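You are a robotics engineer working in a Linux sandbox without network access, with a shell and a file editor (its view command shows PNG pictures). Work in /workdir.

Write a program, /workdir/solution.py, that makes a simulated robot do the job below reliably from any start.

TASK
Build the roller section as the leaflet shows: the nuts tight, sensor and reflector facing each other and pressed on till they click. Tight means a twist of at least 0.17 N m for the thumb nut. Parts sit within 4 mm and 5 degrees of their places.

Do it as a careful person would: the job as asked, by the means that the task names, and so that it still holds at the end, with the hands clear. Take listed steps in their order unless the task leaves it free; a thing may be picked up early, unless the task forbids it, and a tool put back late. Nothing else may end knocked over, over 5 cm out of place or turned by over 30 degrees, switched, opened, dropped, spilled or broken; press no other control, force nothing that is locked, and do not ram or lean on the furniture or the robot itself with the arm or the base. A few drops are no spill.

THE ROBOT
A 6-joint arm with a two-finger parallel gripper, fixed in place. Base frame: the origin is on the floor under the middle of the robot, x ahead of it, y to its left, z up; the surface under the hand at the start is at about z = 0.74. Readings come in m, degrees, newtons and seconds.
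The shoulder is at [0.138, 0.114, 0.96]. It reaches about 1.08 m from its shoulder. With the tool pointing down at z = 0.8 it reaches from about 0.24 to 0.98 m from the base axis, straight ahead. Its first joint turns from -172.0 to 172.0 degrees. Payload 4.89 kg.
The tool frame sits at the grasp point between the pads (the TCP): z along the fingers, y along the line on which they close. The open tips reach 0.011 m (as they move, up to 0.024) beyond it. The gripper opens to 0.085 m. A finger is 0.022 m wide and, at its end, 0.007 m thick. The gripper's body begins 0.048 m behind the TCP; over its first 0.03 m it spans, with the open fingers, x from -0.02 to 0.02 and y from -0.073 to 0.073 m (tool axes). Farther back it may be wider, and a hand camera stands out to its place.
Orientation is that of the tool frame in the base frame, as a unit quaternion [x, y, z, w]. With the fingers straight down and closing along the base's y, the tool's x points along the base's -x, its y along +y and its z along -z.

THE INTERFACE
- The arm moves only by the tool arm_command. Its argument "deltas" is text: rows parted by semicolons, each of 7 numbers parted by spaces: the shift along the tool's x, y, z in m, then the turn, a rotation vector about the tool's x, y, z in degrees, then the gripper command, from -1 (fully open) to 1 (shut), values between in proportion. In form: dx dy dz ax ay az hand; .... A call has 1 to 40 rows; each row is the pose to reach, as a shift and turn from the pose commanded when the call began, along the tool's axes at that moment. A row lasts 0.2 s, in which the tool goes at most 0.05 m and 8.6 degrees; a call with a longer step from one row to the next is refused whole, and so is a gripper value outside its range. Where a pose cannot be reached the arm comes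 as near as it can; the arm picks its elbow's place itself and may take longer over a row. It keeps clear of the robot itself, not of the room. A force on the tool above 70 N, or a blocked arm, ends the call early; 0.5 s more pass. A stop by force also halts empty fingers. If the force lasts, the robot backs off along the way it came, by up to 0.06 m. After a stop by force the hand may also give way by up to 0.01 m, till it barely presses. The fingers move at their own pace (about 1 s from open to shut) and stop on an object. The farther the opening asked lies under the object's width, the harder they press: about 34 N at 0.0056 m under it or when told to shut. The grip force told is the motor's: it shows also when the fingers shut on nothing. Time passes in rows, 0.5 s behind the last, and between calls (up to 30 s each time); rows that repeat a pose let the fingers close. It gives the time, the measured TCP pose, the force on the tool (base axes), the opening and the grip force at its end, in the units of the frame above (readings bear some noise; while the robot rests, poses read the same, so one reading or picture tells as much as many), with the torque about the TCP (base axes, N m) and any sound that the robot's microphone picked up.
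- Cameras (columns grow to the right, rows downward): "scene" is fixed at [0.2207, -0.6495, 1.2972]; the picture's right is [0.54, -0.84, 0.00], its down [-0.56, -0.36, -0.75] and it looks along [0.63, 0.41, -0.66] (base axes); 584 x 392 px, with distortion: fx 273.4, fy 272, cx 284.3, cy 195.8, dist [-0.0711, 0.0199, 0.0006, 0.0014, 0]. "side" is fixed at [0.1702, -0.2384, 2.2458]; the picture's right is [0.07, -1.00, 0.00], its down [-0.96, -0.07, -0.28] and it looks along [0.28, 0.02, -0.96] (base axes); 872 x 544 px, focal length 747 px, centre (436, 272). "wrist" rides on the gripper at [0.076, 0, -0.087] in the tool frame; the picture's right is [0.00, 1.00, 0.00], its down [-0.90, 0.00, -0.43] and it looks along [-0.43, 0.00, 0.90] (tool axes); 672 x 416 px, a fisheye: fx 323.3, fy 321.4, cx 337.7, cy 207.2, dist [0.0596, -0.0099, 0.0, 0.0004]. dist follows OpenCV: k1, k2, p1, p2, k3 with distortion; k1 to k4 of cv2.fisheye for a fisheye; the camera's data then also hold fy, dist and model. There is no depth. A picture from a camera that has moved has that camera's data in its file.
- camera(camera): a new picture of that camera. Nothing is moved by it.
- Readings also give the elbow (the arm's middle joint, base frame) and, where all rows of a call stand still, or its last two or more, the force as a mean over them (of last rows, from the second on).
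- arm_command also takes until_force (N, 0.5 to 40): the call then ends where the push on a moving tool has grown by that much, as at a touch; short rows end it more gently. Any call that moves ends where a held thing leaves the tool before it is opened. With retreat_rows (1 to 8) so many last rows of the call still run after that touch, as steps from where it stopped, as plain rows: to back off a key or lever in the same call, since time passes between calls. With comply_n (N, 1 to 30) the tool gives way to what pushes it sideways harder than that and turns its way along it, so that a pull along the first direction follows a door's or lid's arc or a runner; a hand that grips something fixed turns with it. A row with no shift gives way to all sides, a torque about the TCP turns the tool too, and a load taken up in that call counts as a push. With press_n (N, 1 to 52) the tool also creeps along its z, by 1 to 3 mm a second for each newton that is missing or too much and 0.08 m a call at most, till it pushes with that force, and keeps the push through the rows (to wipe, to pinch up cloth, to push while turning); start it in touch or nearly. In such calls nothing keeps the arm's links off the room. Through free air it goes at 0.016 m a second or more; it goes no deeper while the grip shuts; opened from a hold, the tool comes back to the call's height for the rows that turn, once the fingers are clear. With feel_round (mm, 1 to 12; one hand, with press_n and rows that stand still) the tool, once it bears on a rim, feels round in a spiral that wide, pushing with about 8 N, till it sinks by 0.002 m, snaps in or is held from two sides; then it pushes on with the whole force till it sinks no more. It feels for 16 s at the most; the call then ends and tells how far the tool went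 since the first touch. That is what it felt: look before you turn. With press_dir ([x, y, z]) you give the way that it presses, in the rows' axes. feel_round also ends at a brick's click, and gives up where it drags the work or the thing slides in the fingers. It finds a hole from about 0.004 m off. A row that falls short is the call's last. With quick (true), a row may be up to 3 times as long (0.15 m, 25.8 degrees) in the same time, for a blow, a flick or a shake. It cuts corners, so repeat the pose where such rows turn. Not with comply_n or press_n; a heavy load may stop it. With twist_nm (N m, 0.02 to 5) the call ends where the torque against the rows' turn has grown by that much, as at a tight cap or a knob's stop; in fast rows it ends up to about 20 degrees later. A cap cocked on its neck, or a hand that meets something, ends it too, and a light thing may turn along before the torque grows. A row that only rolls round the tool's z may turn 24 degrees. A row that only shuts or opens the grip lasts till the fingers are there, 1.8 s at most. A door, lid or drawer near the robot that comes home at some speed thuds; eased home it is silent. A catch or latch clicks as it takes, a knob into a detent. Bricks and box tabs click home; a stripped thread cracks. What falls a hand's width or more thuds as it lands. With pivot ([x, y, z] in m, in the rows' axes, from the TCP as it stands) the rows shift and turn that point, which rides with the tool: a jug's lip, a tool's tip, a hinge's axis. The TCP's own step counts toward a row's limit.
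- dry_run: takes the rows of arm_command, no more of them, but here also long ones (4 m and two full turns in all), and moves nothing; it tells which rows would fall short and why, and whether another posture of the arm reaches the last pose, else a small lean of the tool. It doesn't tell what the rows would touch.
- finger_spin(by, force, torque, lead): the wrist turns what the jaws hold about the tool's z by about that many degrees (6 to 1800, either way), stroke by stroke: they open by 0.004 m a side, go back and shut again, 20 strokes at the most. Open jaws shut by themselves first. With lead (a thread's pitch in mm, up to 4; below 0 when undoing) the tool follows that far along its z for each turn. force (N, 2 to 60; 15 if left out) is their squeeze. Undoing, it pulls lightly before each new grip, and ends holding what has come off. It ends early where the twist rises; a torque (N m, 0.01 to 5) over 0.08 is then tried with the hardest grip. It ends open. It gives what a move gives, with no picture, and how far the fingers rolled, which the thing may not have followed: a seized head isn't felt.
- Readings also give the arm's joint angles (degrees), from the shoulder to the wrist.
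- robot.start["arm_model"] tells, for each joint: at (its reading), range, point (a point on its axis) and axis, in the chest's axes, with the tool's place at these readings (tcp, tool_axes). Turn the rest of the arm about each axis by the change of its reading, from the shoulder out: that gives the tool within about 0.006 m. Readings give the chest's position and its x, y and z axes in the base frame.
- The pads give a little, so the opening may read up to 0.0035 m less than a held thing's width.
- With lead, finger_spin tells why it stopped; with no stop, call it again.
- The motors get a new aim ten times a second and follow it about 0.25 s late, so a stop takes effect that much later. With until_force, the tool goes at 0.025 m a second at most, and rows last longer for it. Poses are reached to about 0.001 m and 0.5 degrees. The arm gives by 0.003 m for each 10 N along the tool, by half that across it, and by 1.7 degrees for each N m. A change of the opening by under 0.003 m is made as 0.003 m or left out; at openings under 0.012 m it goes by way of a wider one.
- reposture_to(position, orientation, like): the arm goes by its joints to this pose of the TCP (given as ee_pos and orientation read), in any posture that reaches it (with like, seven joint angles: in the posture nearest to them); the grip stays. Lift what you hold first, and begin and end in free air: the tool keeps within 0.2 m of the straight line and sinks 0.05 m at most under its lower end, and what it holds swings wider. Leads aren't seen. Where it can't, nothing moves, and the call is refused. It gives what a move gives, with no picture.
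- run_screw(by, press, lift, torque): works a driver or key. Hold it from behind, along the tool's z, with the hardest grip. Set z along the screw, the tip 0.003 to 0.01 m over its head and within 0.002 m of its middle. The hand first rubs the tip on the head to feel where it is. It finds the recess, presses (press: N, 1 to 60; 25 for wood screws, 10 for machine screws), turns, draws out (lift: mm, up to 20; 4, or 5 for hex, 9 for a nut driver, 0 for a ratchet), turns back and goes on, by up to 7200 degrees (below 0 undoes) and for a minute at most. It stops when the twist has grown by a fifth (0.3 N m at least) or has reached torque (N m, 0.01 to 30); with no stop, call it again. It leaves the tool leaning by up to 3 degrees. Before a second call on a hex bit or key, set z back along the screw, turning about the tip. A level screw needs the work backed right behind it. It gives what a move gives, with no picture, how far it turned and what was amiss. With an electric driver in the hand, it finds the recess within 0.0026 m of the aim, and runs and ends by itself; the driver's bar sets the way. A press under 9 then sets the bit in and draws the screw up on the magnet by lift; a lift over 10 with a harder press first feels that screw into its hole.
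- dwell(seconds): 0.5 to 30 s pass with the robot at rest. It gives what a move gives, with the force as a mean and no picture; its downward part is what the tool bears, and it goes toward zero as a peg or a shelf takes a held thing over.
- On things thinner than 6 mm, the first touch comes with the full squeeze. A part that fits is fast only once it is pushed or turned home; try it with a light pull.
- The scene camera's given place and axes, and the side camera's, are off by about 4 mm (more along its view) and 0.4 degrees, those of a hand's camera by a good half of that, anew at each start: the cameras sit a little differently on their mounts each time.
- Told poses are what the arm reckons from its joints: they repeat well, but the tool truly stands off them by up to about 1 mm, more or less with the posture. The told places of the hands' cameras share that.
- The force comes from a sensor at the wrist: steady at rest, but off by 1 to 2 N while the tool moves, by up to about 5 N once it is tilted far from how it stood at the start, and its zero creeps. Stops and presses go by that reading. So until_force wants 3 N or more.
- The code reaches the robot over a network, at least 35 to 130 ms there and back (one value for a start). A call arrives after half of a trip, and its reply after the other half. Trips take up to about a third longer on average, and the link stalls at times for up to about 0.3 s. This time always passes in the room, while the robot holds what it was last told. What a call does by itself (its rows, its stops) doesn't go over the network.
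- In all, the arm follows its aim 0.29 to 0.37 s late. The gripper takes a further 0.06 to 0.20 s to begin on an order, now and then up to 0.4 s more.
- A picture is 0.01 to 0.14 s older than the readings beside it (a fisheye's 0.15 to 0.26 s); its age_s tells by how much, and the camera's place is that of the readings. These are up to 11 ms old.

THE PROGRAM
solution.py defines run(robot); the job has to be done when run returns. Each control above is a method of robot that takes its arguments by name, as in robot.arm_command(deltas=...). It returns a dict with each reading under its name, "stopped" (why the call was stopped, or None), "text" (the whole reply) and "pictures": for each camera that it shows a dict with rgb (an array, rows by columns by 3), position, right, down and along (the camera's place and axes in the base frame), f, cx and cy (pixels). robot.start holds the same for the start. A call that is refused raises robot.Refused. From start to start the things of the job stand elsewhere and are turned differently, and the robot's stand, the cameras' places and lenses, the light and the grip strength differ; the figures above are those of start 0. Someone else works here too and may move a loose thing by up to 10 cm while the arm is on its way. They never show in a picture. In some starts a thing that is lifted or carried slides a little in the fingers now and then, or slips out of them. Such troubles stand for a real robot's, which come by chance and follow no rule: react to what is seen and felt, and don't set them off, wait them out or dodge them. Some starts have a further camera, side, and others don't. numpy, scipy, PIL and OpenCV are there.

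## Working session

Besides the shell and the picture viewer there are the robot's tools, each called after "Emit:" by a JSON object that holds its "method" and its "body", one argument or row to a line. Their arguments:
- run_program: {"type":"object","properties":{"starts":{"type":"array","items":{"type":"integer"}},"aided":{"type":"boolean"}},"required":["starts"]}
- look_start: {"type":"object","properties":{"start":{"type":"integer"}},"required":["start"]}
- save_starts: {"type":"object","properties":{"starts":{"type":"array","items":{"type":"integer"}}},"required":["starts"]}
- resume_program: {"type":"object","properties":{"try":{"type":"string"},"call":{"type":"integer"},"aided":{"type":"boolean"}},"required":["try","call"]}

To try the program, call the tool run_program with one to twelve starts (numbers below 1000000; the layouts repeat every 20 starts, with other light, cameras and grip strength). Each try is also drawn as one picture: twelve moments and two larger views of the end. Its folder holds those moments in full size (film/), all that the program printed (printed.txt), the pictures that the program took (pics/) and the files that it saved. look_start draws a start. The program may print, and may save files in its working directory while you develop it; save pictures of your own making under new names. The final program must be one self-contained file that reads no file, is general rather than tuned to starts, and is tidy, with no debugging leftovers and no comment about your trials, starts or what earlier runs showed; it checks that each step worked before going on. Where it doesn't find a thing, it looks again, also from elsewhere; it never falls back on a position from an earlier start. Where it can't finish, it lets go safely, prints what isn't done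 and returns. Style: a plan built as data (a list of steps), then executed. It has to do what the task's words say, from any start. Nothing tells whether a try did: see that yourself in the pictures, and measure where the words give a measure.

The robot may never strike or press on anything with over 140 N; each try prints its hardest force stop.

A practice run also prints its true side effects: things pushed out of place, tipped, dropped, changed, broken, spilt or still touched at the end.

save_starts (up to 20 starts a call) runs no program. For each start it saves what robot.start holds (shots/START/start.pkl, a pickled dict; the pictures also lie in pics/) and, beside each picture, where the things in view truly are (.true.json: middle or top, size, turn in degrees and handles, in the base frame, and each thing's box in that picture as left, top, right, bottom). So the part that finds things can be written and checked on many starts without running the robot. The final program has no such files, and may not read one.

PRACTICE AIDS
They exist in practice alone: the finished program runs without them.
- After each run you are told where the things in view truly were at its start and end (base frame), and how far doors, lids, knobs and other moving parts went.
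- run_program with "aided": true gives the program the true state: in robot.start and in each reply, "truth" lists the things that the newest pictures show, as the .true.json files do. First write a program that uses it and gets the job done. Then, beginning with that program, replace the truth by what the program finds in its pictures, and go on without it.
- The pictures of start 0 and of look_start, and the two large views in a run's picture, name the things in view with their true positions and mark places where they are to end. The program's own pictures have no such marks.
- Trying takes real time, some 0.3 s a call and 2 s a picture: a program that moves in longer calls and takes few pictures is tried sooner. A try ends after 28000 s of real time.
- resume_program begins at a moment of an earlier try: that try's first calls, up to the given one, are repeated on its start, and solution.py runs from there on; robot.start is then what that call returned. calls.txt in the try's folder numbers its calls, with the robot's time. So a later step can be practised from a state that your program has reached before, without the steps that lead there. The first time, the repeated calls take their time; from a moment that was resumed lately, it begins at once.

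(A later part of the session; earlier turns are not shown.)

View /workdir/v/side0.png

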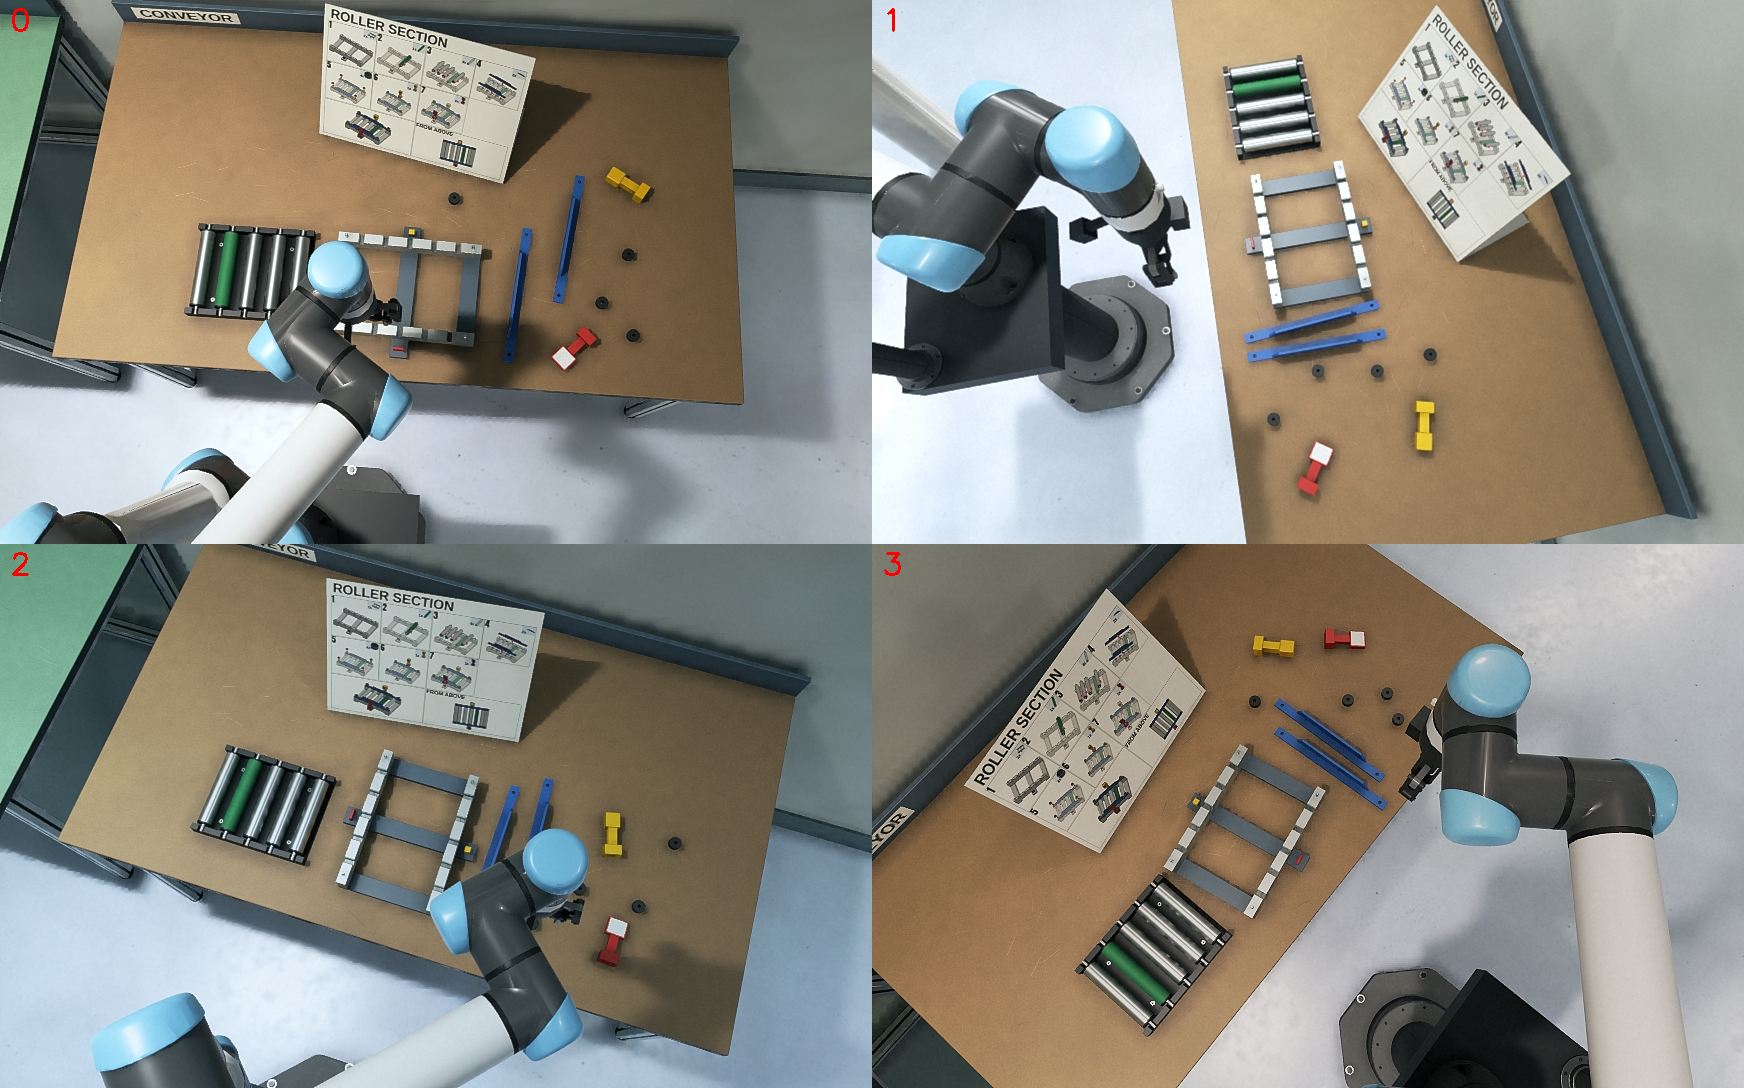

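View /workdir/v/leaf0.png

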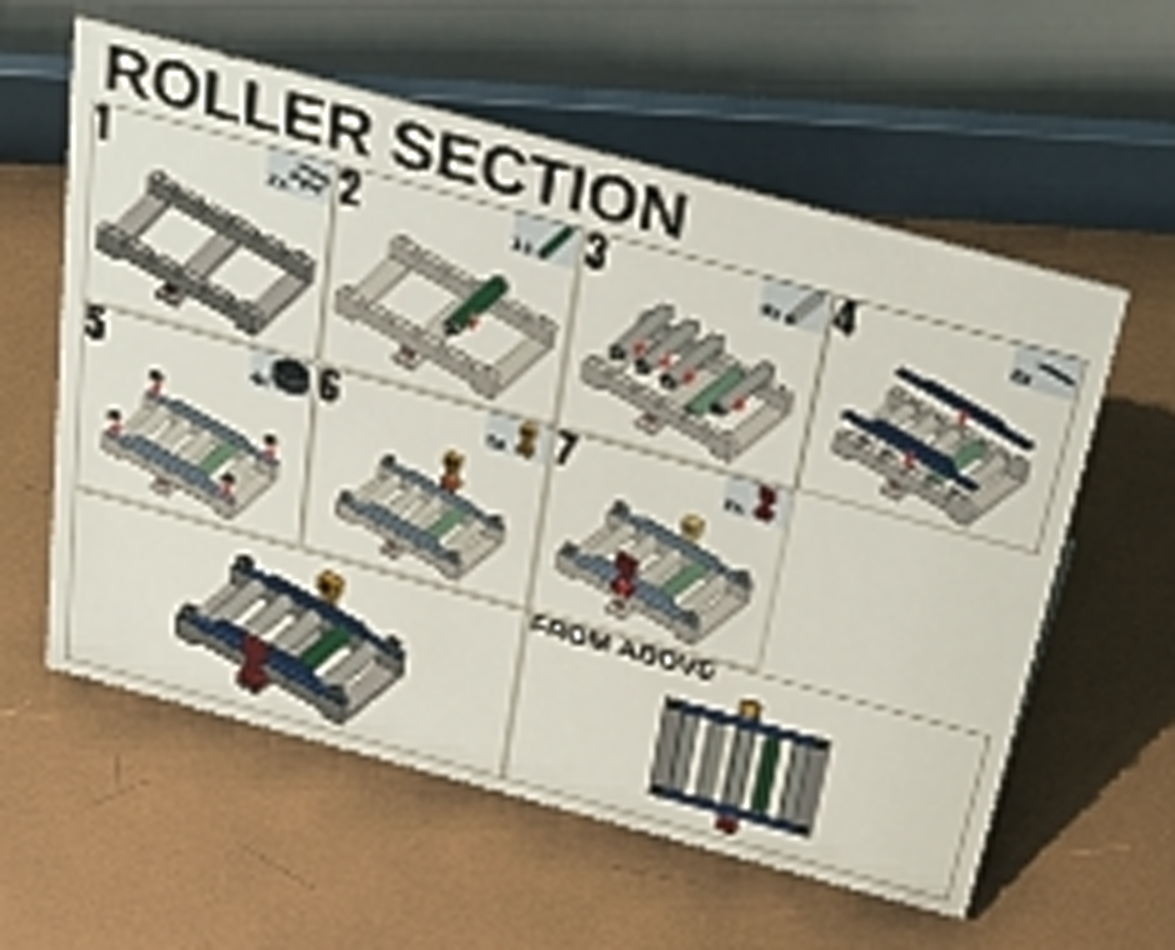

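View /workdir/v/side1.png

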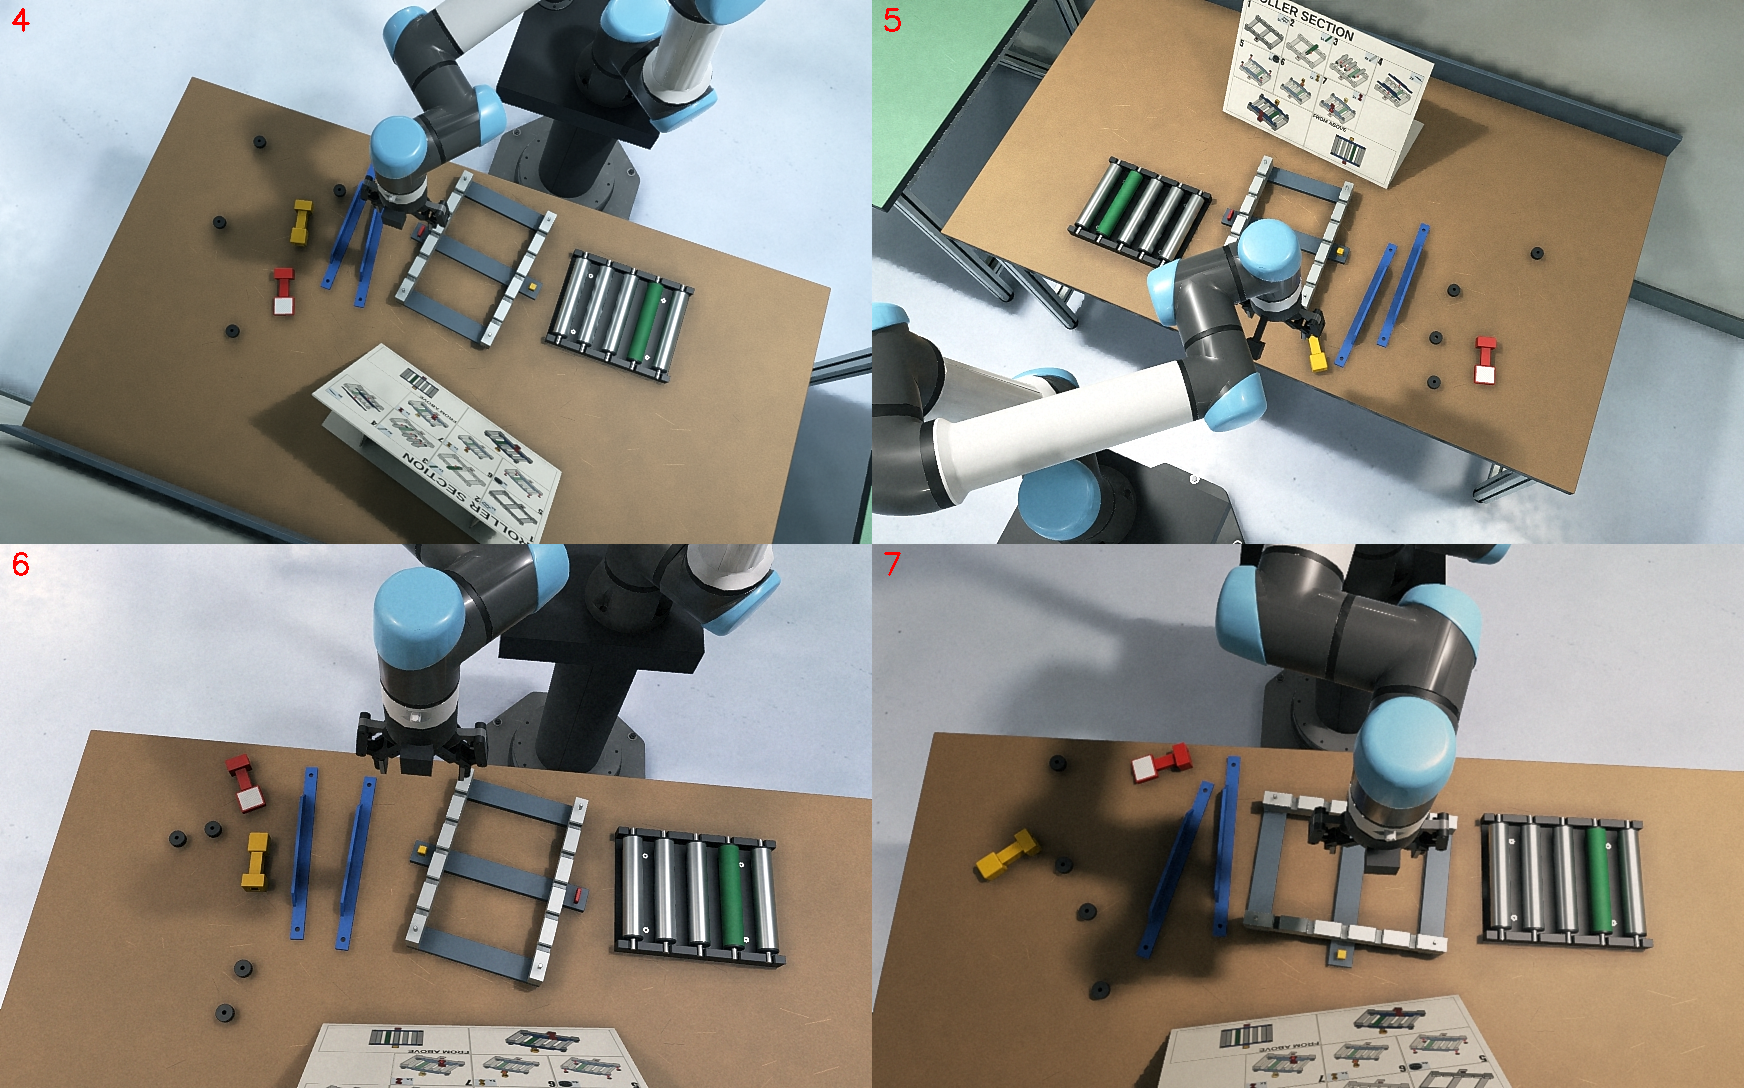

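View /workdir/v/side2.png

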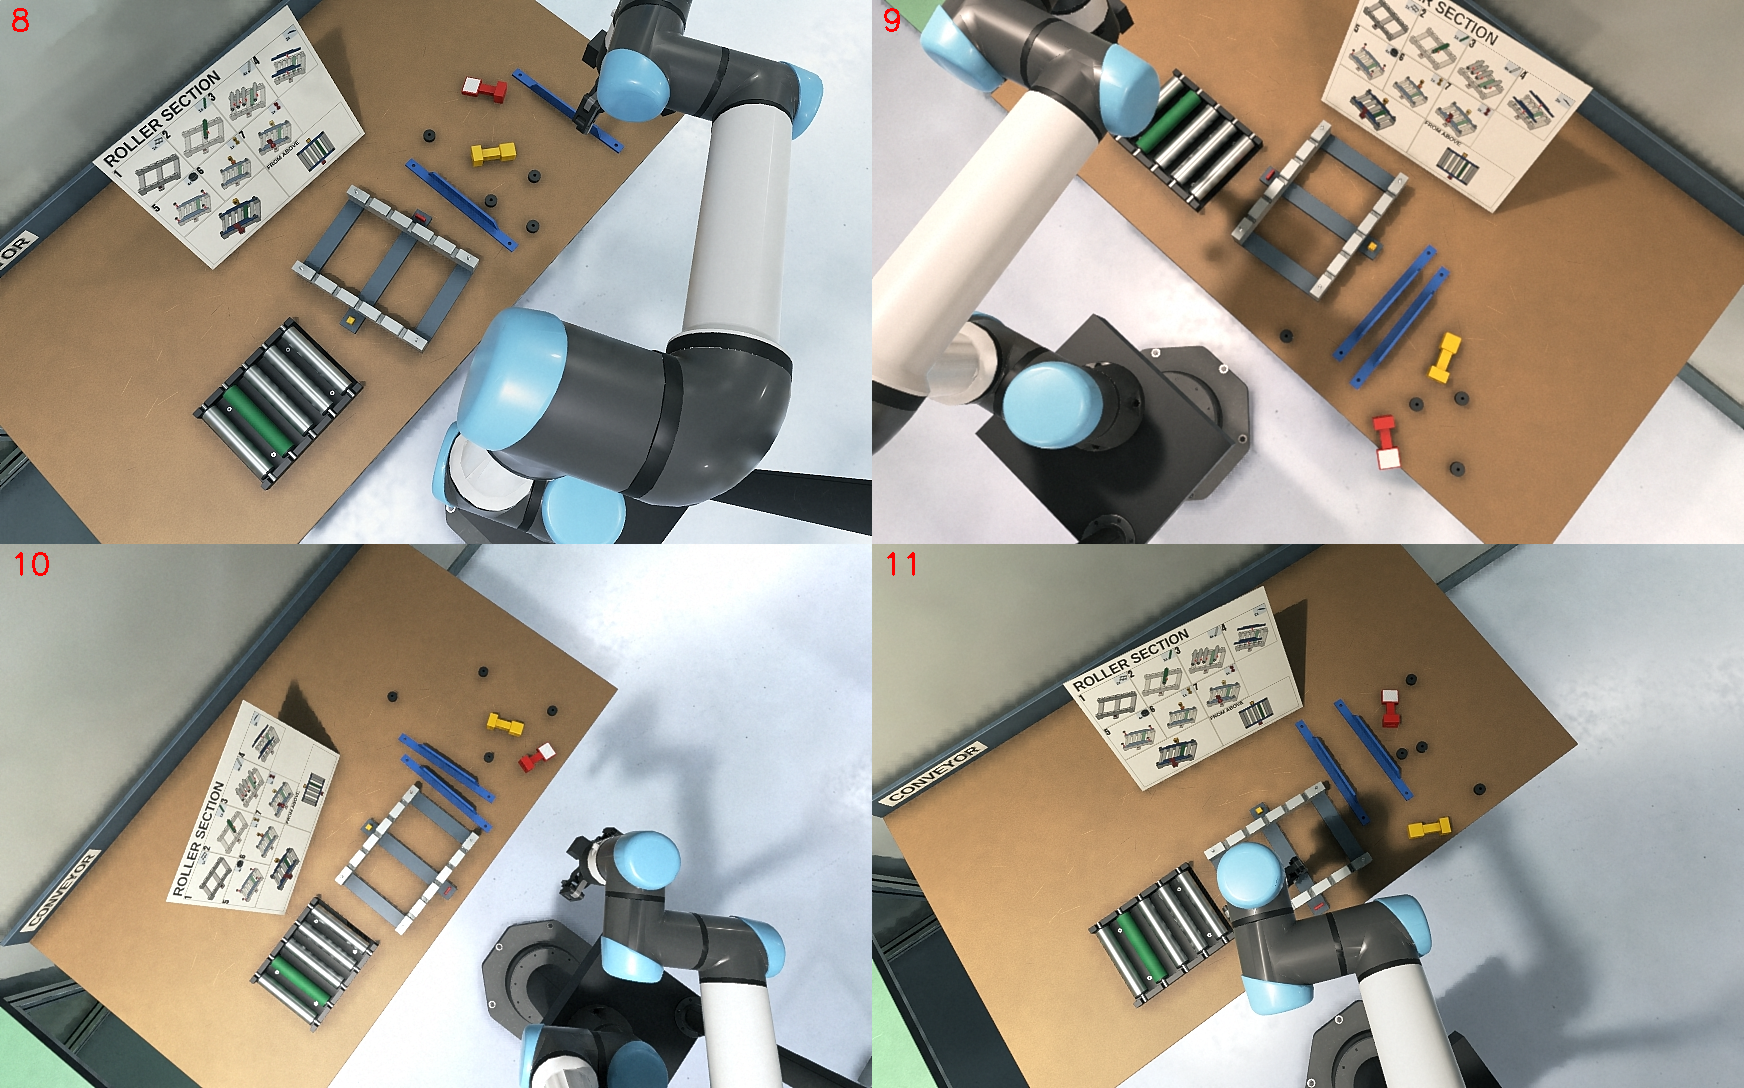

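View /workdir/v/side3.png

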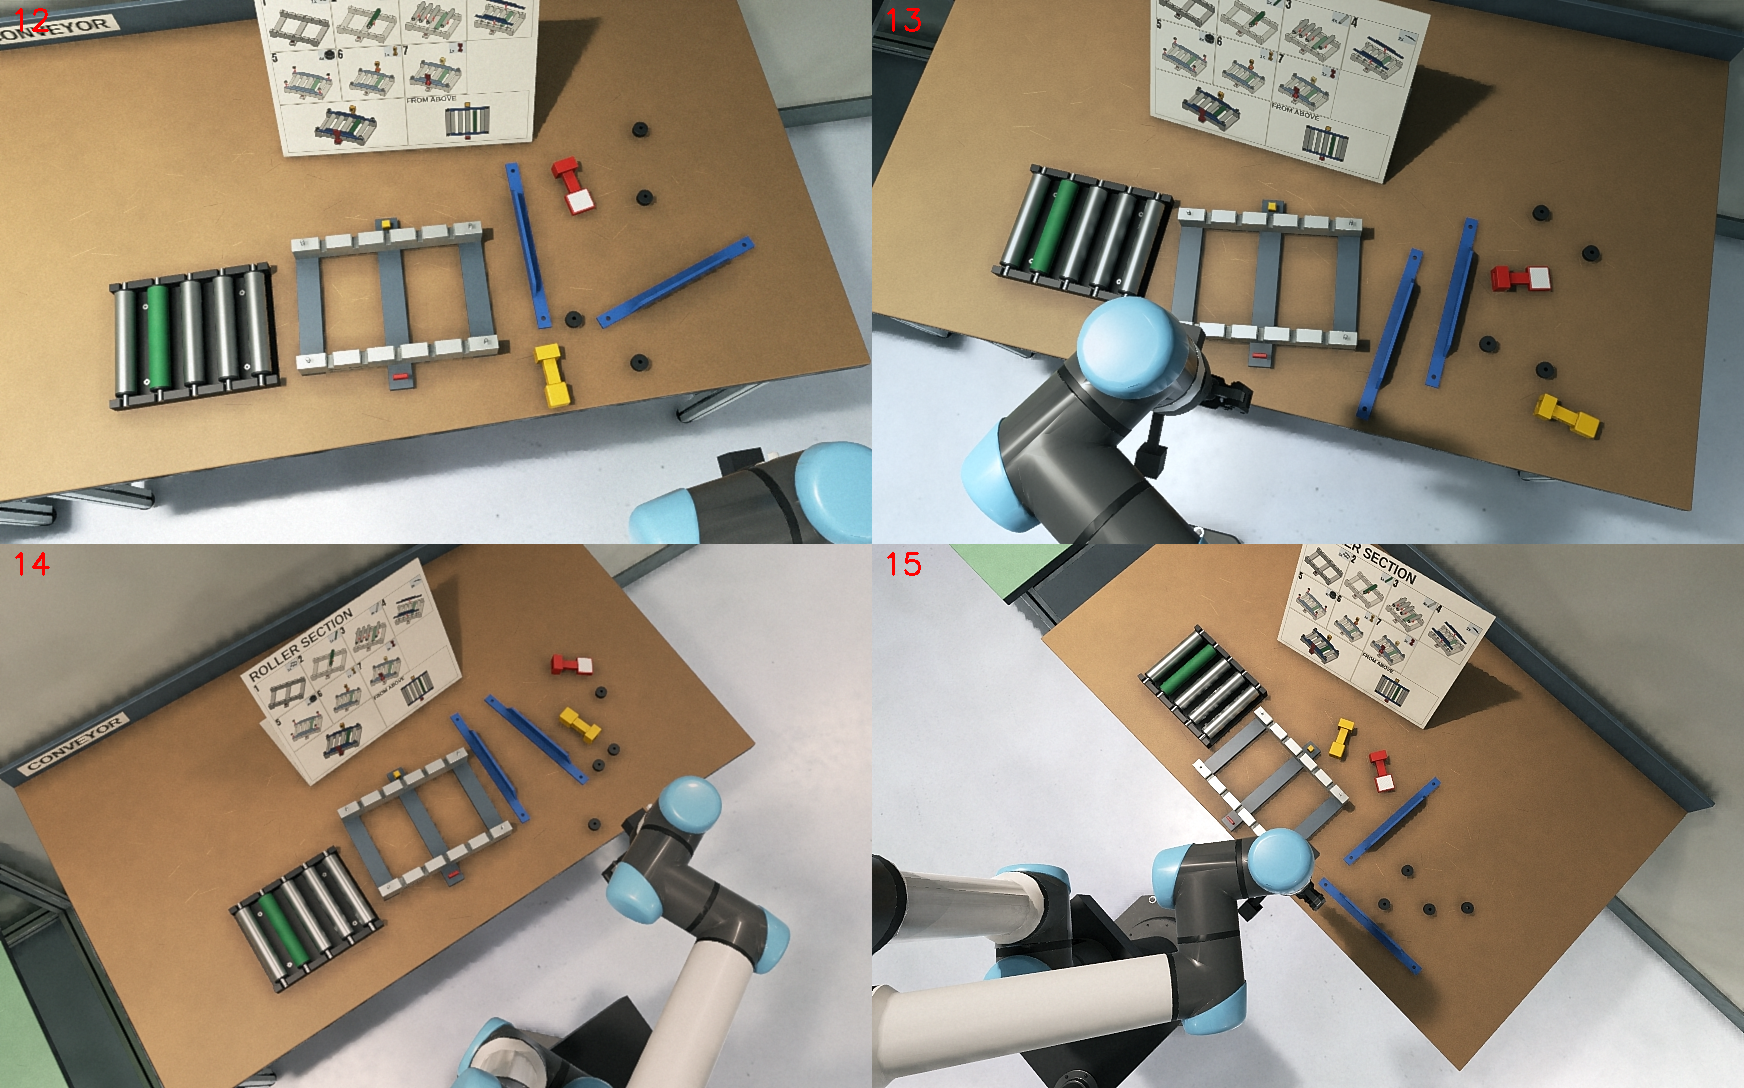

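View /workdir/v/side4.png

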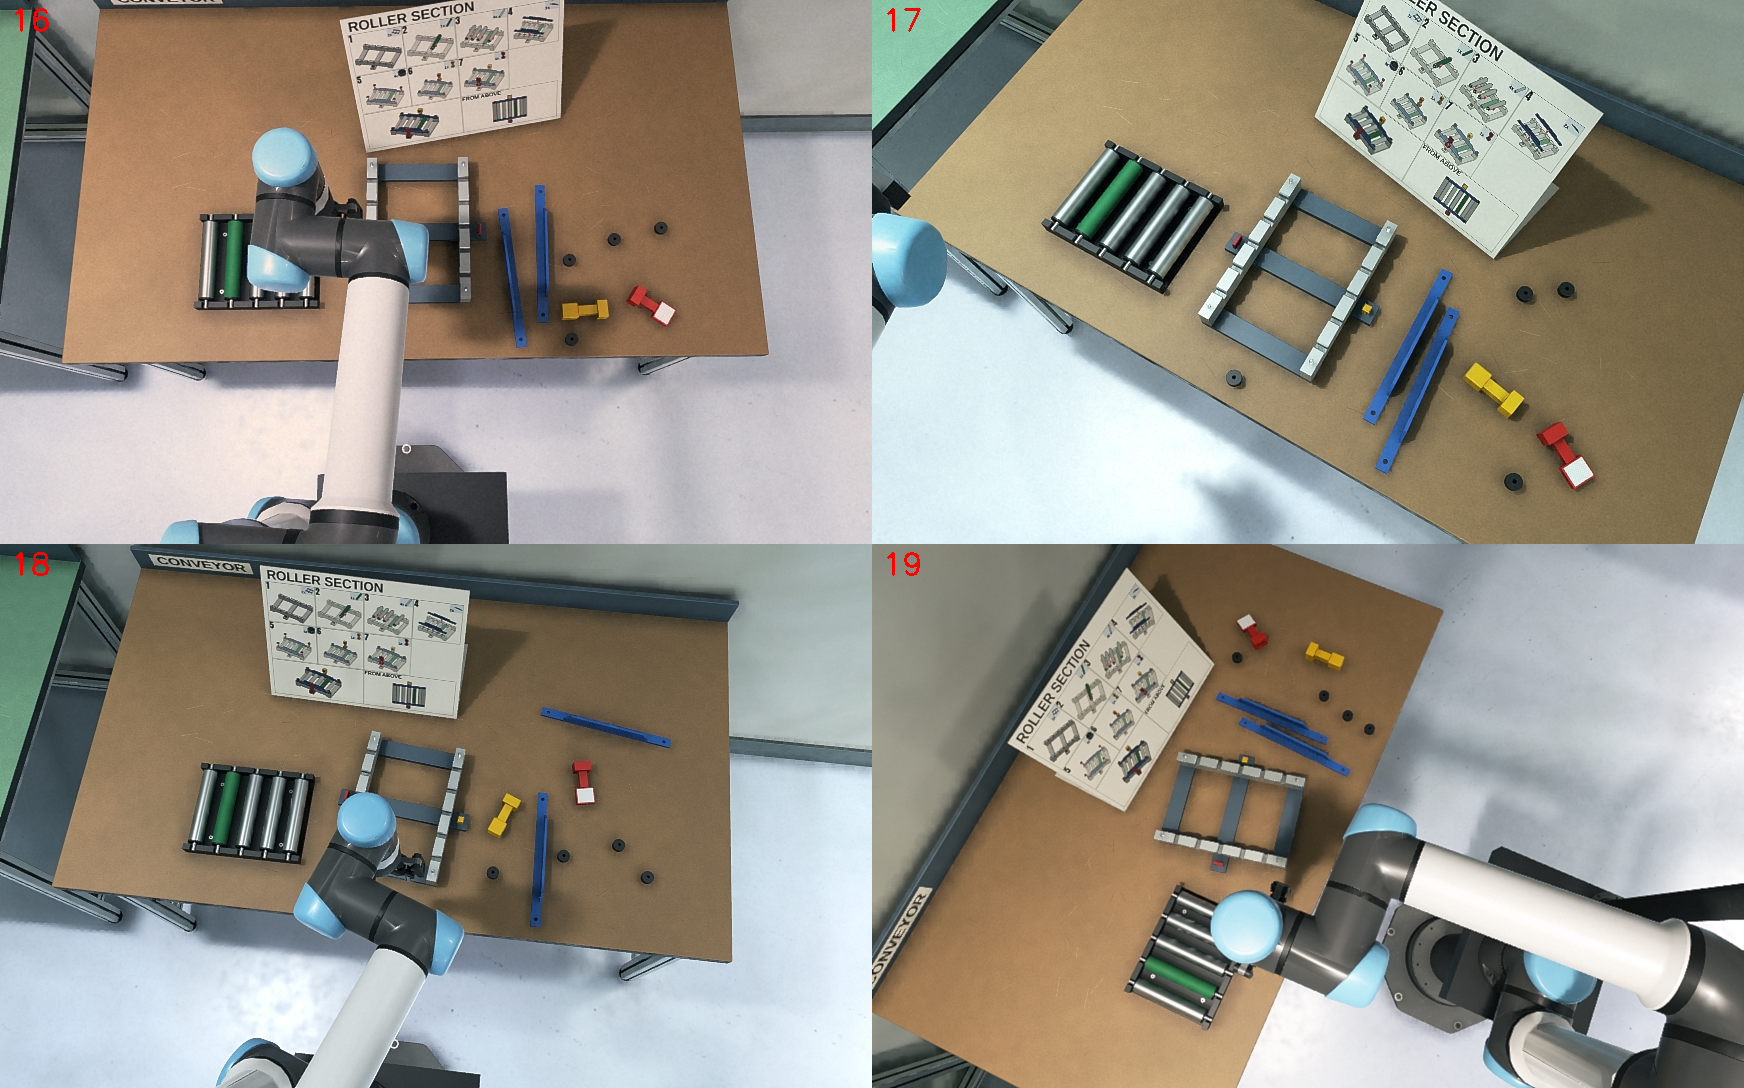

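```bash
cd /workdir; python3 -c "
import json,glob
for i in range(20):
    T={}
    for c in ['side','scene','wrist']:
        for t in json.load(open(f'shots/{i}/pics/000_{c}.true.json'))['things']:
            T[(t['name'],tuple(t['centre']))]=t
    print(i,len(T),end=': ')
    for (n,c),t in T.items():
        if n=='steel roller': continue
        if n=='thumb nut': print('n',c[:2],t['tilt'],end=' ')
        else: print(n.split()[-1][:5],c if n[0] in 'r' else c[:2],int(t['yaw']),t['tilt'],end=' | ')
    print()
"
```

```text
0 14: frame (0.565, -0.156, 0.77) -92 0 | rolle (0.58, 0.214) -90 90 | guide (0.577, -0.389) 174 0 | guide (0.707, -0.493) 171 0 | n (0.567, -0.562) 0 n (0.502, -0.625) 0 n (0.776, -0.244) 0 n (0.675, -0.616) 0 senso (0.833, -0.613) 148 90 | refle (0.467, -0.505, 0.751) -134 96 | 
1 14: frame (0.708, -0.023, 0.77) -90 0 | rolle (0.68, 0.364) -90 90 | guide (0.68, -0.212) 4 0 | guide (0.681, -0.263) -1 0 | n (0.904, -0.325) 0 n (0.672, -0.316) 0 n (0.568, -0.392) 0 n (0.79, -0.338) 0 senso (0.855, -0.458) -15 90 | refle (0.632, -0.495, 0.751) 145 96 | 
2 14: frame (0.712, -0.041, 0.77) -180 0 | rolle (0.68, 0.314) -90 90 | guide (0.734, -0.215) -2 0 | guide (0.771, -0.287) 2 0 | n (0.705, -0.522) 0 n (0.609, -0.33) 0 n (0.704, -0.402) 0 n (0.856, -0.564) 0 senso (0.834, -0.436) 103 90 | refle (0.623, -0.489, 0.751) 87 96 | 
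3 14: frame (0.697, -0.138, 0.77) -80 0 | rolle (0.68, 0.214) -90 90 | guide (0.651, -0.357) 3 0 | guide (0.694, -0.405) 1 0 | n (0.875, -0.37) 0 n (0.66, -0.568) 0 n (0.717, -0.501) 0 n (0.604, -0.535) 0 senso (0.925, -0.496) -57 90 | refle (0.814, -0.613, 0.751) -50 96 | 
4 15: frame (0.518, -0.136, 0.77) -8 0 | rolle (0.53, 0.214) -90 90 | guide (0.541, -0.345) 8 0 | guide (0.527, -0.401) 0 0 | n (0.471, -0.448) 0 n (0.814, -0.538) 0 n (0.618, -0.653) 0 n (0.427, -0.646) 0 senso (0.565, -0.494) 103 90 | refle (0.708, -0.473, 0.751) 110 96 | leafl (0.887, -0.08) -106 0 | 
5 14: frame (0.706, -0.089, 0.77) -177 0 | rolle (0.63, 0.264) -90 90 | guide (0.633, -0.304) -2 0 | guide (0.704, -0.36) 1 0 | n (0.615, -0.459) 0 n (0.527, -0.486) 0 n (0.873, -0.595) 0 n (0.726, -0.46) 0 senso (0.499, -0.245) -54 90 | refle (0.607, -0.565, 0.751) -73 96 | 
6 15: frame (0.576, -0.188, 0.77) 169 0 | rolle (0.58, 0.164) -90 90 | guide (0.571, -0.413) -1 0 | guide (0.562, -0.497) 5 0 | n (0.545, -0.647) 0 n (0.567, -0.699) 0 n (0.826, -0.568) 0 n (0.76, -0.554) 0 senso (0.593, -0.565) -85 90 | refle (0.462, -0.611, 0.751) 118 96 | leafl (0.903, -0.208) -85 0 | 
7 15: frame (0.587, -0.008, 0.77) -95 0 | rolle (0.58, 0.364) -90 90 | guide (0.545, -0.203) 0 0 | guide (0.587, -0.277) -14 0 | n (0.779, -0.367) 0 n (0.596, -0.449) 0 n (0.429, -0.483) 0 n (0.665, -0.402) 0 senso (0.586, -0.535) 39 90 | refle (0.422, -0.318, 0.751) 20 96 | leafl (0.888, -0.036) -80 0 | 
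8 14: frame (0.56, -0.102, 0.77) 10 0 | rolle (0.53, 0.264) -90 90 | guide (0.547, -0.306) 1 0 | guide (0.523, -0.623) -179 0 | n (0.405, -0.366) 0 n (0.474, -0.453) 0 n (0.697, -0.375) 0 n (0.504, -0.351) 0 senso (0.569, -0.433) -39 90 | refle (0.686, -0.537, 0.751) 116 96 | 
9 14: frame (0.596, -0.039, 0.77) -175 0 | rolle (0.53, 0.314) -90 90 | guide (0.544, -0.252) 0 0 | guide (0.527, -0.303) 2 0 | n (0.498, -0.472) 0 n (0.368, -0.155) 0 n (0.395, -0.543) 0 n (0.434, -0.417) 0 senso (0.534, -0.401) 107 90 | refle (0.346, -0.418, 0.751) -40 96 | 
10 14: frame (0.652, -0.065, 0.77) -92 0 | rolle (0.68, 0.314) -90 90 | guide (0.677, -0.255) -4 0 | guide (0.714, -0.308) 2 0 | n (0.938, -0.373) 0 n (0.79, -0.57) 0 n (0.644, -0.393) 0 n (0.585, -0.591) 0 senso (0.659, -0.484) -70 90 | refle (0.545, -0.467, 0.751) -20 96 | 
11 14: frame (0.655, -0.143, 0.77) -94 0 | rolle (0.68, 0.214) -90 90 | guide (0.762, -0.34) -3 0 | guide (0.751, -0.451) -1 0 | n (0.531, -0.586) 0 n (0.835, -0.629) 0 n (0.687, -0.543) 0 n (0.701, -0.495) 0 senso (0.527, -0.432) 153 90 | refle (0.807, -0.543, 0.751) 53 96 | 
12 14: frame (0.64, -0.143, 0.77) -93 0 | rolle (0.63, 0.214) -90 90 | guide (0.706, -0.369) 179 0 | guide (0.604, -0.59) -70 0 | n (0.878, -0.598) 0 n (0.752, -0.573) 0 n (0.566, -0.412) 0 n (0.484, -0.496) 0 senso (0.483, -0.361) -88 90 | refle (0.789, -0.461, 0.751) -78 96 | 
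13 14: frame (0.676, -0.093, 0.77) -80 0 | rolle (0.68, 0.264) -90 90 | guide (0.643, -0.305) -6 0 | guide (0.717, -0.392) -3 0 | n (0.657, -0.458) 0 n (0.897, -0.508) 0 n (0.846, -0.598) 0 n (0.638, -0.552) 0 senso (0.573, -0.594) -12 90 | refle (0.776, -0.494, 0.751) 15 96 | 
14 14: frame (0.666, -0.089, 0.77) -95 0 | rolle (0.63, 0.264) -90 90 | guide (0.703, -0.278) -2 0 | guide (0.702, -0.401) 12 0 | n (0.713, -0.586) 0 n (0.473, -0.386) 0 n (0.575, -0.475) 0 n (0.587, -0.524) 0 senso (0.674, -0.495) 106 90 | refle (0.802, -0.572, 0.751) -34 96 | 
15 14: frame (0.627, 0.024, 0.77) -92 0 | rolle (0.68, 0.364) -90 90 | guide (0.769, -0.231) -3 0 | guide (0.561, -0.356) 92 0 | n (0.707, -0.332) 0 n (0.617, -0.347) 0 n (0.742, -0.482) 0 n (0.68, -0.425) 0 senso (0.82, -0.012) -65 90 | refle (0.832, -0.133, 0.751) -31 96 | 
16 14: frame (0.639, -0.056, 0.77) 0 0 | rolle (0.58, 0.314) -90 90 | guide (0.545, -0.245) -174 0 | guide (0.595, -0.307) -1 0 | n (0.641, -0.553) 0 n (0.414, -0.358) 0 n (0.576, -0.362) 0 n (0.618, -0.456) 0 senso (0.471, -0.385) -177 90 | refle (0.479, -0.521, 0.751) -33 96 | 
17 14: frame (0.772, -0.044, 0.77) -180 0 | rolle (0.73, 0.314) -90 90 | guide (0.76, -0.254) 0 0 | guide (0.703, -0.299) 3 0 | n (0.968, -0.439) 0 n (0.569, -0.038) 0 n (0.64, -0.484) 0 n (0.928, -0.382) 0 senso (0.753, -0.399) 167 90 | refle (0.716, -0.537, 0.751) -31 96 | 
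18 14: frame (0.675, -0.006, 0.77) 174 0 | rolle (0.63, 0.364) -90 90 | guide (0.917, -0.426) -100 0 | guide (0.602, -0.301) 1 0 | n (0.609, -0.35) 0 n (0.583, -0.524) 0 n (0.557, -0.207) 0 n (0.645, -0.463) 0 senso (0.681, -0.218) -113 90 | refle (0.775, -0.383, 0.751) -80 96 | 
19 14: frame (0.74, -0.056, 0.77) -168 0 | rolle (0.68, 0.314) -90 90 | guide (0.678, -0.26) -3 0 | guide (0.757, -0.304) 0 0 | n (0.591, -0.381) 0 n (0.53, -0.37) 0 n (0.663, -0.405) 0 n (0.899, -0.412) 0 senso (0.701, -0.499) -90 90 | refle (0.896, -0.492, 0.751) 56 96 | 
```

```bash
mkdir -p /workdir/dev && cd /workdir && cat > dev/base.py <<'EOF'
import math, pickle
import numpy as np, cv2
from scipy.spatial.transform import Rotation as Rot

def rz(a): return Rot.from_euler('z', a, degrees=True).as_matrix()
def ry(a): return Rot.from_euler('y', a, degrees=True).as_matrix()
def rx(a): return Rot.from_euler('x', a, degrees=True).as_matrix()
DOWN = np.diag([-1., 1., -1.])
CAM_T = np.array([0.076, 0, -0.087])
CAM_A = np.array([-0.429, 0, 0.9033])
def down(yaw=0., tilt=0.):
    # tilt>0: fingers lean away (towards +x of the yawed frame)
    return rz(yaw) @ ry(-tilt) @ DOWN

class Arm:
    def __init__(s, robot):
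        s.r = robot; s.last = robot.start; s.g = -1.
        s.sync()
    def sync(s):
        s.p = np.array(s.last['ee_pos'], float); s.R = Rot.from_quat(s.last['orientation']).as_matrix()
    def meas(s):
        return np.array(s.last['ee_pos'], float), Rot.from_quat(s.last['orientation']).as_matrix()
    def rows(s, way, step=0.04, turn=7.5):
        out = []; p, R = s.p, s.R
        for (q, Q) in way:
            q = np.array(q, float)
            rv = Rot.from_matrix(R.T @ Q).as_rotvec()
            n = max(1, int(math.ceil(max(np.linalg.norm(q - p) / step, np.degrees(np.linalg.norm(rv)) / turn))))
            for i in range(1, n + 1):
                out.append((p + (q - p) * i / n, R @ Rot.from_rotvec(rv * i / n).as_matrix()))
            p, R = q, Q
        return out
    def text(s, rows, g):
        return '; '.join(' '.join('%.5f' % v for v in [*(s.R.T @ (q - s.p)), *Rot.from_matrix(s.R.T @ Q).as_rotvec(degrees=True), g]) for q, Q in rows)
    def go(s, *way, g=None, step=0.04, turn=7.5, hold=1, **kw):
        if g is not None: s.g = g
        rows = s.rows(way, step, turn); rows += [rows[-1]] * hold
        while rows:
            part, rows = rows[:40], rows[40:]
            s.last = s.r.arm_command(deltas=s.text(part, s.g), **kw)
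            if s.last['stopped'] or kw:
                s.sync()
                if s.last['stopped']: break
            else: s.p, s.R = part[-1]
        return s.last
    def grip(s, w):
        s.g = float(np.clip(1 - 2 * w / 0.085, -1, 1))
        s.last = s.r.arm_command(deltas='0 0 0 0 0 0 %.4f' % s.g)
        return s.last
    def view(s, pt, dist, yaw, tilt):
        R = down(yaw, tilt)
        p = np.array(pt) - R @ CAM_A * dist - R @ CAM_T
        return p, R
    def shot(s, cam='wrist'):
        return s.r.camera(camera=cam)
EOF
cat > dev/e1.py <<'EOF'
def run(robot):
    a = Arm(robot)
    print(robot.start.keys()); print(robot.start['truth'])
    def look(pt, d, yaw, tilt):
        p, R = a.view(pt, d, yaw, tilt)
        hi = max(0.93, p[2])
        r = a.go(([a.p[0], a.p[1], max(a.p[2], 0.93)], a.R), ([p[0], p[1], hi], R), (p, R), hold=2)
        print('want', p.round(4), 'got', r['ee_pos'], r['stopped'], r['joint angles'], list(r['pictures']))
        r = a.shot()
        return r
    r = look([0.565, -0.156, 0.77], 0.25, 0, -25)
    print(r.keys()); print(r['text']); print(a.last['text'])
    look([0.92, -0.16, 0.86], 0.25, -10, 20)
    look([0.48, -0.156, 0.77], 0.17, 0, 15)
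    look([0.66, -0.156, 0.77], 0.17, 0, -10)
    look([0.58, 0.164, 0.76], 0.22, 0, -25)
    look([0.467, -0.505, 0.75], 0.15, -44, 0)
    look([0.833, -0.613, 0.75], 0.15, -32, 0)
    look([0.567, -0.562, 0.75], 0.15, -32, 0)
    look([0.577, -0.389, 0.75], 0.2, -90, 0)
EOF
cat dev/base.py dev/e1.py > solution.py
```

```text
(no output)
```

Emit:
{"method": "run_program", "body": {
  "starts": [0],
  "aided": true
}}

```text
start 0: the program ran to its end; ended at 28 s after 18 calls; force stops 0; side effects: none; picture: runs/002_start0/film.png
truly, at the start (base frame, m): roller frame middle [0.565, -0.156, 0.77], turned -92.0 degrees; steel roller middle [0.58, 0.264, 0.764], turned -90.0 degrees; steel roller middle [0.58, 0.114, 0.764], turned -90.0 degrees; steel roller middle [0.58, 0.066, 0.764], turned -90.0 degrees; brake roller middle [0.58, 0.214, 0.764], turned -90.0 degrees; steel roller middle [0.58, 0.164, 0.764], turned -90.0 degrees; side guide middle [0.577, -0.389, 0.755], turned 174.0 degrees; side guide middle [0.707, -0.493, 0.755], turned 171.0 degrees; thumb nut middle [0.567, -0.562, 0.748], turned -151.0 degrees; thumb nut middle [0.502, -0.625, 0.748], turned 27.0 degrees; thumb nut middle [0.776, -0.244, 0.748], turned -84.0 degrees; thumb nut middle [0.675, -0.616, 0.748], turned 6.0 degrees; beam sensor middle [0.833, -0.613, 0.754], turned 148.0 degrees; reflector middle [0.467, -0.505, 0.751], turned -134.0 degrees
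truly, at the end (base frame, m): roller frame middle [0.565, -0.156, 0.77], turned -92.0 degrees; steel roller middle [0.58, 0.264, 0.764], turned -90.0 degrees; steel roller middle [0.58, 0.114, 0.764], turned -90.0 degrees; steel roller middle [0.58, 0.066, 0.764], turned -90.0 degrees; brake roller middle [0.58, 0.214, 0.764], turned -90.0 degrees; steel roller middle [0.58, 0.164, 0.764], turned -90.0 degrees; side guide middle [0.577, -0.389, 0.755], turned 174.0 degrees; side guide middle [0.707, -0.493, 0.755], turned 171.0 degrees; thumb nut middle [0.567, -0.562, 0.748], turned -151.0 degrees; thumb nut middle [0.502, -0.625, 0.748], turned 27.0 degrees; thumb nut middle [0.776, -0.244, 0.748], turned -84.0 degrees; thumb nut middle [0.675, -0.616, 0.748], turned 6.0 degrees; beam sensor middle [0.833, -0.613, 0.754], turned 148.0 degrees; reflector middle [0.467, -0.505, 0.751], turned -134.0 degrees
3, 0.755], 'size': [0.29, 0.02, 0.03], 'yaw': 171.0, 'tilt': 0, 'foot_top_z': [0.74, 0.77]}, {'name': 'thumb nut', 'centre': [0.567, -0.562, 0.748], 'size': [0.025, 0.025, 0.016], 'yaw': -151.0, 'tilt': 0, 'foot_top_z': [0.74, 0.756]}, {'name': 'thumb nut', 'centre': [0.502, -0.625, 0.748], 'size': [0.025, 0.025, 0.016], 'yaw': 27.0, 'tilt': 0, 'foot_top_z': [0.74, 0.756]}, {'name': 'thumb nut', 'centre': [0.776, -0.244, 0.748], 'size': [0.025, 0.025, 0.016], 'yaw': -84.0, 'tilt': 0, 'foot_top_z': [0.74, 0.756]}, {'name': 'thumb nut', 'centre': [0.675, -0.616, 0.748], 'size': [0.025, 0.025, 0.016], 'yaw': 6.0, 'tilt': 0, 'foot_top_z': [0.74, 0.756]}, {'name': 'beam sensor', 'centre': [0.833, -0.613, 0.754], 'size': [0.034, 0.028, 0.09], 'yaw': 148.0, 'tilt': 90, 'foot_top_z': [0.739, 0.768]}, {'name': 'reflector', 'centre': [0.467, -0.505, 0.751], 'size': [0.04,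 0.028, 0.092], 'yaw': -134.0, 'tilt': 96, 'foot_top_z': [0.732, 0.77]}]
want [ 0.5953 -0.156   0.909 ] got [0.5953, -0.1566, 0.9092] None [-25.5, 27.6, 0.0, 88.0, 92.8, 100.6, -23.3] []
dict_keys(['stopped', 'text', 'taken', 'truth', 'pictures'])
taken
time_s: 2.5
ee_pos: [0.5953, -0.1566, 0.9092]
orientation: [0.001, 0.976, -0.001, -0.216]
contact_force: [-1.7, -3.0, -0.8]
mean force: [-1.14, -2.96, -1.03]
ft_torque: [0.41, -0.14, -0.2]
opening: 0.0852
grasp_force: 0.0
joint angles: [-25.5, 27.6, 0.0, 88.0, 92.8, 100.6, -23.3]
elbow: [0.2409, -0.0791, 1.3369]
joints allow a turn about the tool's z of: [190.0, -150.0]
chest position: [0.0001, -0.0001, 0.9601]
chest axes: [[1.0, 0.0, 0.0], [0.0, 1.0, 0.0], [0.0, 0.0, 1.0]]
want [ 0.8443 -0.1467  0.9798] got [0.8441, -0.1475, 0.9802] None [-21.6, 34.5, 0.0, 75.7, 129.7, 86.0, -11.1] []
want [ 0.4657 -0.156   0.8351] got [0.4654, -0.1558, 0.8354] None [-45.2, 6.1, 0.0, 141.8, 158.6, 79.6, -44.2] []
want [ 0.6746 -0.156   0.835 ] got [0.6745, -0.1567, 0.8352] None [-24.9, 34.3, 0.0, 90.2, 115.4, 94.0, -24.4] []
want [0.6106 0.164  0.869 ] got [0.611, 0.1636, 0.8692] None [2.6, 32.2, 0.0, 86.7, 93.9, 89.1, 2.5] []
want [ 0.4754 -0.5131  0.7985] got [0.4743, -0.5132, 0.799] None [-62.9, 36.5, 0.0, 95.1, 131.7, 89.8, -18.8] []
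want [ 0.8429 -0.6192  0.7985] got [0.7404, -0.5896, 0.93] None [-49.5, 73.2, 0.0, 3.7, 77.3, 89.8, -14.1] []
want [ 0.5769 -0.5682  0.7985] got [0.7387, -0.5889, 0.9397] None [-49.6, 73.5, 0.0, 1.6, 75.6, 89.8, -14.1] []
want [ 0.577  -0.3792  0.8437] got [0.7383, -0.5874, 0.9505] None [-49.5, 72.0, 0.0, 3.3, 76.2, 89.9, -14.1] []
```

```bash
cd /workdir; ls runs/002_start0 runs/002_start0/*; cat runs/002_start0/calls.txt | cut -c1-200; cat > dev/mont.py <<'EOF'
import sys,cv2,numpy as np,os
# mont.py out cols scale files...
out,cols,sc=sys.argv[1],int(sys.argv[2]),float(sys.argv[3])
ims=[]
for f in sys.argv[4:]:
    crop=None
    if ':' in f:
        f,c=f.split(':'); crop=[int(x) for x in c.split(',')]
    im=cv2.imread(f)
    if crop: im=im[crop[1]:crop[3],crop[0]:crop[2]]
    im=cv2.resize(im,None,fx=sc,fy=sc,interpolation=cv2.INTER_CUBIC if sc>1 else cv2.INTER_AREA)
    cv2.putText(im,os.path.basename(f)[:-4],(4,14),0,0.5,(255,0,255),1)
    ims.append(im)
h=max(i.shape[0] for i in ims); w=max(i.shape[1] for i in ims)
rows=(len(ims)+cols-1)//cols
M=np.zeros((rows*h,cols*w,3),np.uint8)
for k,i in enumerate(ims): M[k//cols*h:k//cols*h+i.shape[0],k%cols*w:k%cols*w+i.shape[1]]=i
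cv2.imwrite(out,M)
EOF
python3 dev/mont.py v/m.png 2 1.4 $(ls runs/002_start0/pics/*wrist.png | sed -n 1,7p | grep -v 000_)
```

```text
runs/002_start0/calls.txt
runs/002_start0/film.png
runs/002_start0/printed.txt
runs/002_start0/solution.py

runs/002_start0:
calls.txt
film
film.png
pics
printed.txt
solution.py

runs/002_start0/film:
00_0s.png
01_0s.png
02_5s.png
03_5s.png
04_13s.png
05_13s.png
06_23s.png
07_23s.png
08_28s.png
09_28s.png
10_28s.png
11_28s.png

runs/002_start0/pics:
000_scene.json
000_scene.png
000_side.json
000_side.png
000_wrist.json
000_wrist.png
002_wrist.json
002_wrist.png
005_wrist.json
005_wrist.png
007_wrist.json
007_wrist.png
010_wrist.json
010_wrist.png
012_wrist.json
012_wrist.png
015_wrist.json
015_wrist.png
017_wrist.json
017_wrist.png
019_wrist.json
019_wrist.png
022_wrist.json
022_wrist.png
1 2.5 s arm_command
2 2.6 s camera
3 5.5 s arm_command
4 5.5 s camera
5 9.4 s arm_command
6 9.6 s camera
7 13.1 s arm_command
8 13.2 s camera
9 17.1 s arm_command
10 17.1 s camera
11 23.1 s arm_command
12 23.1 s camera
13 26.4 s arm_command
14 26.4 s camera
15 27.3 s arm_command
16 27.4 s camera
17 28.3 s arm_command
18 28.3 s camera
```

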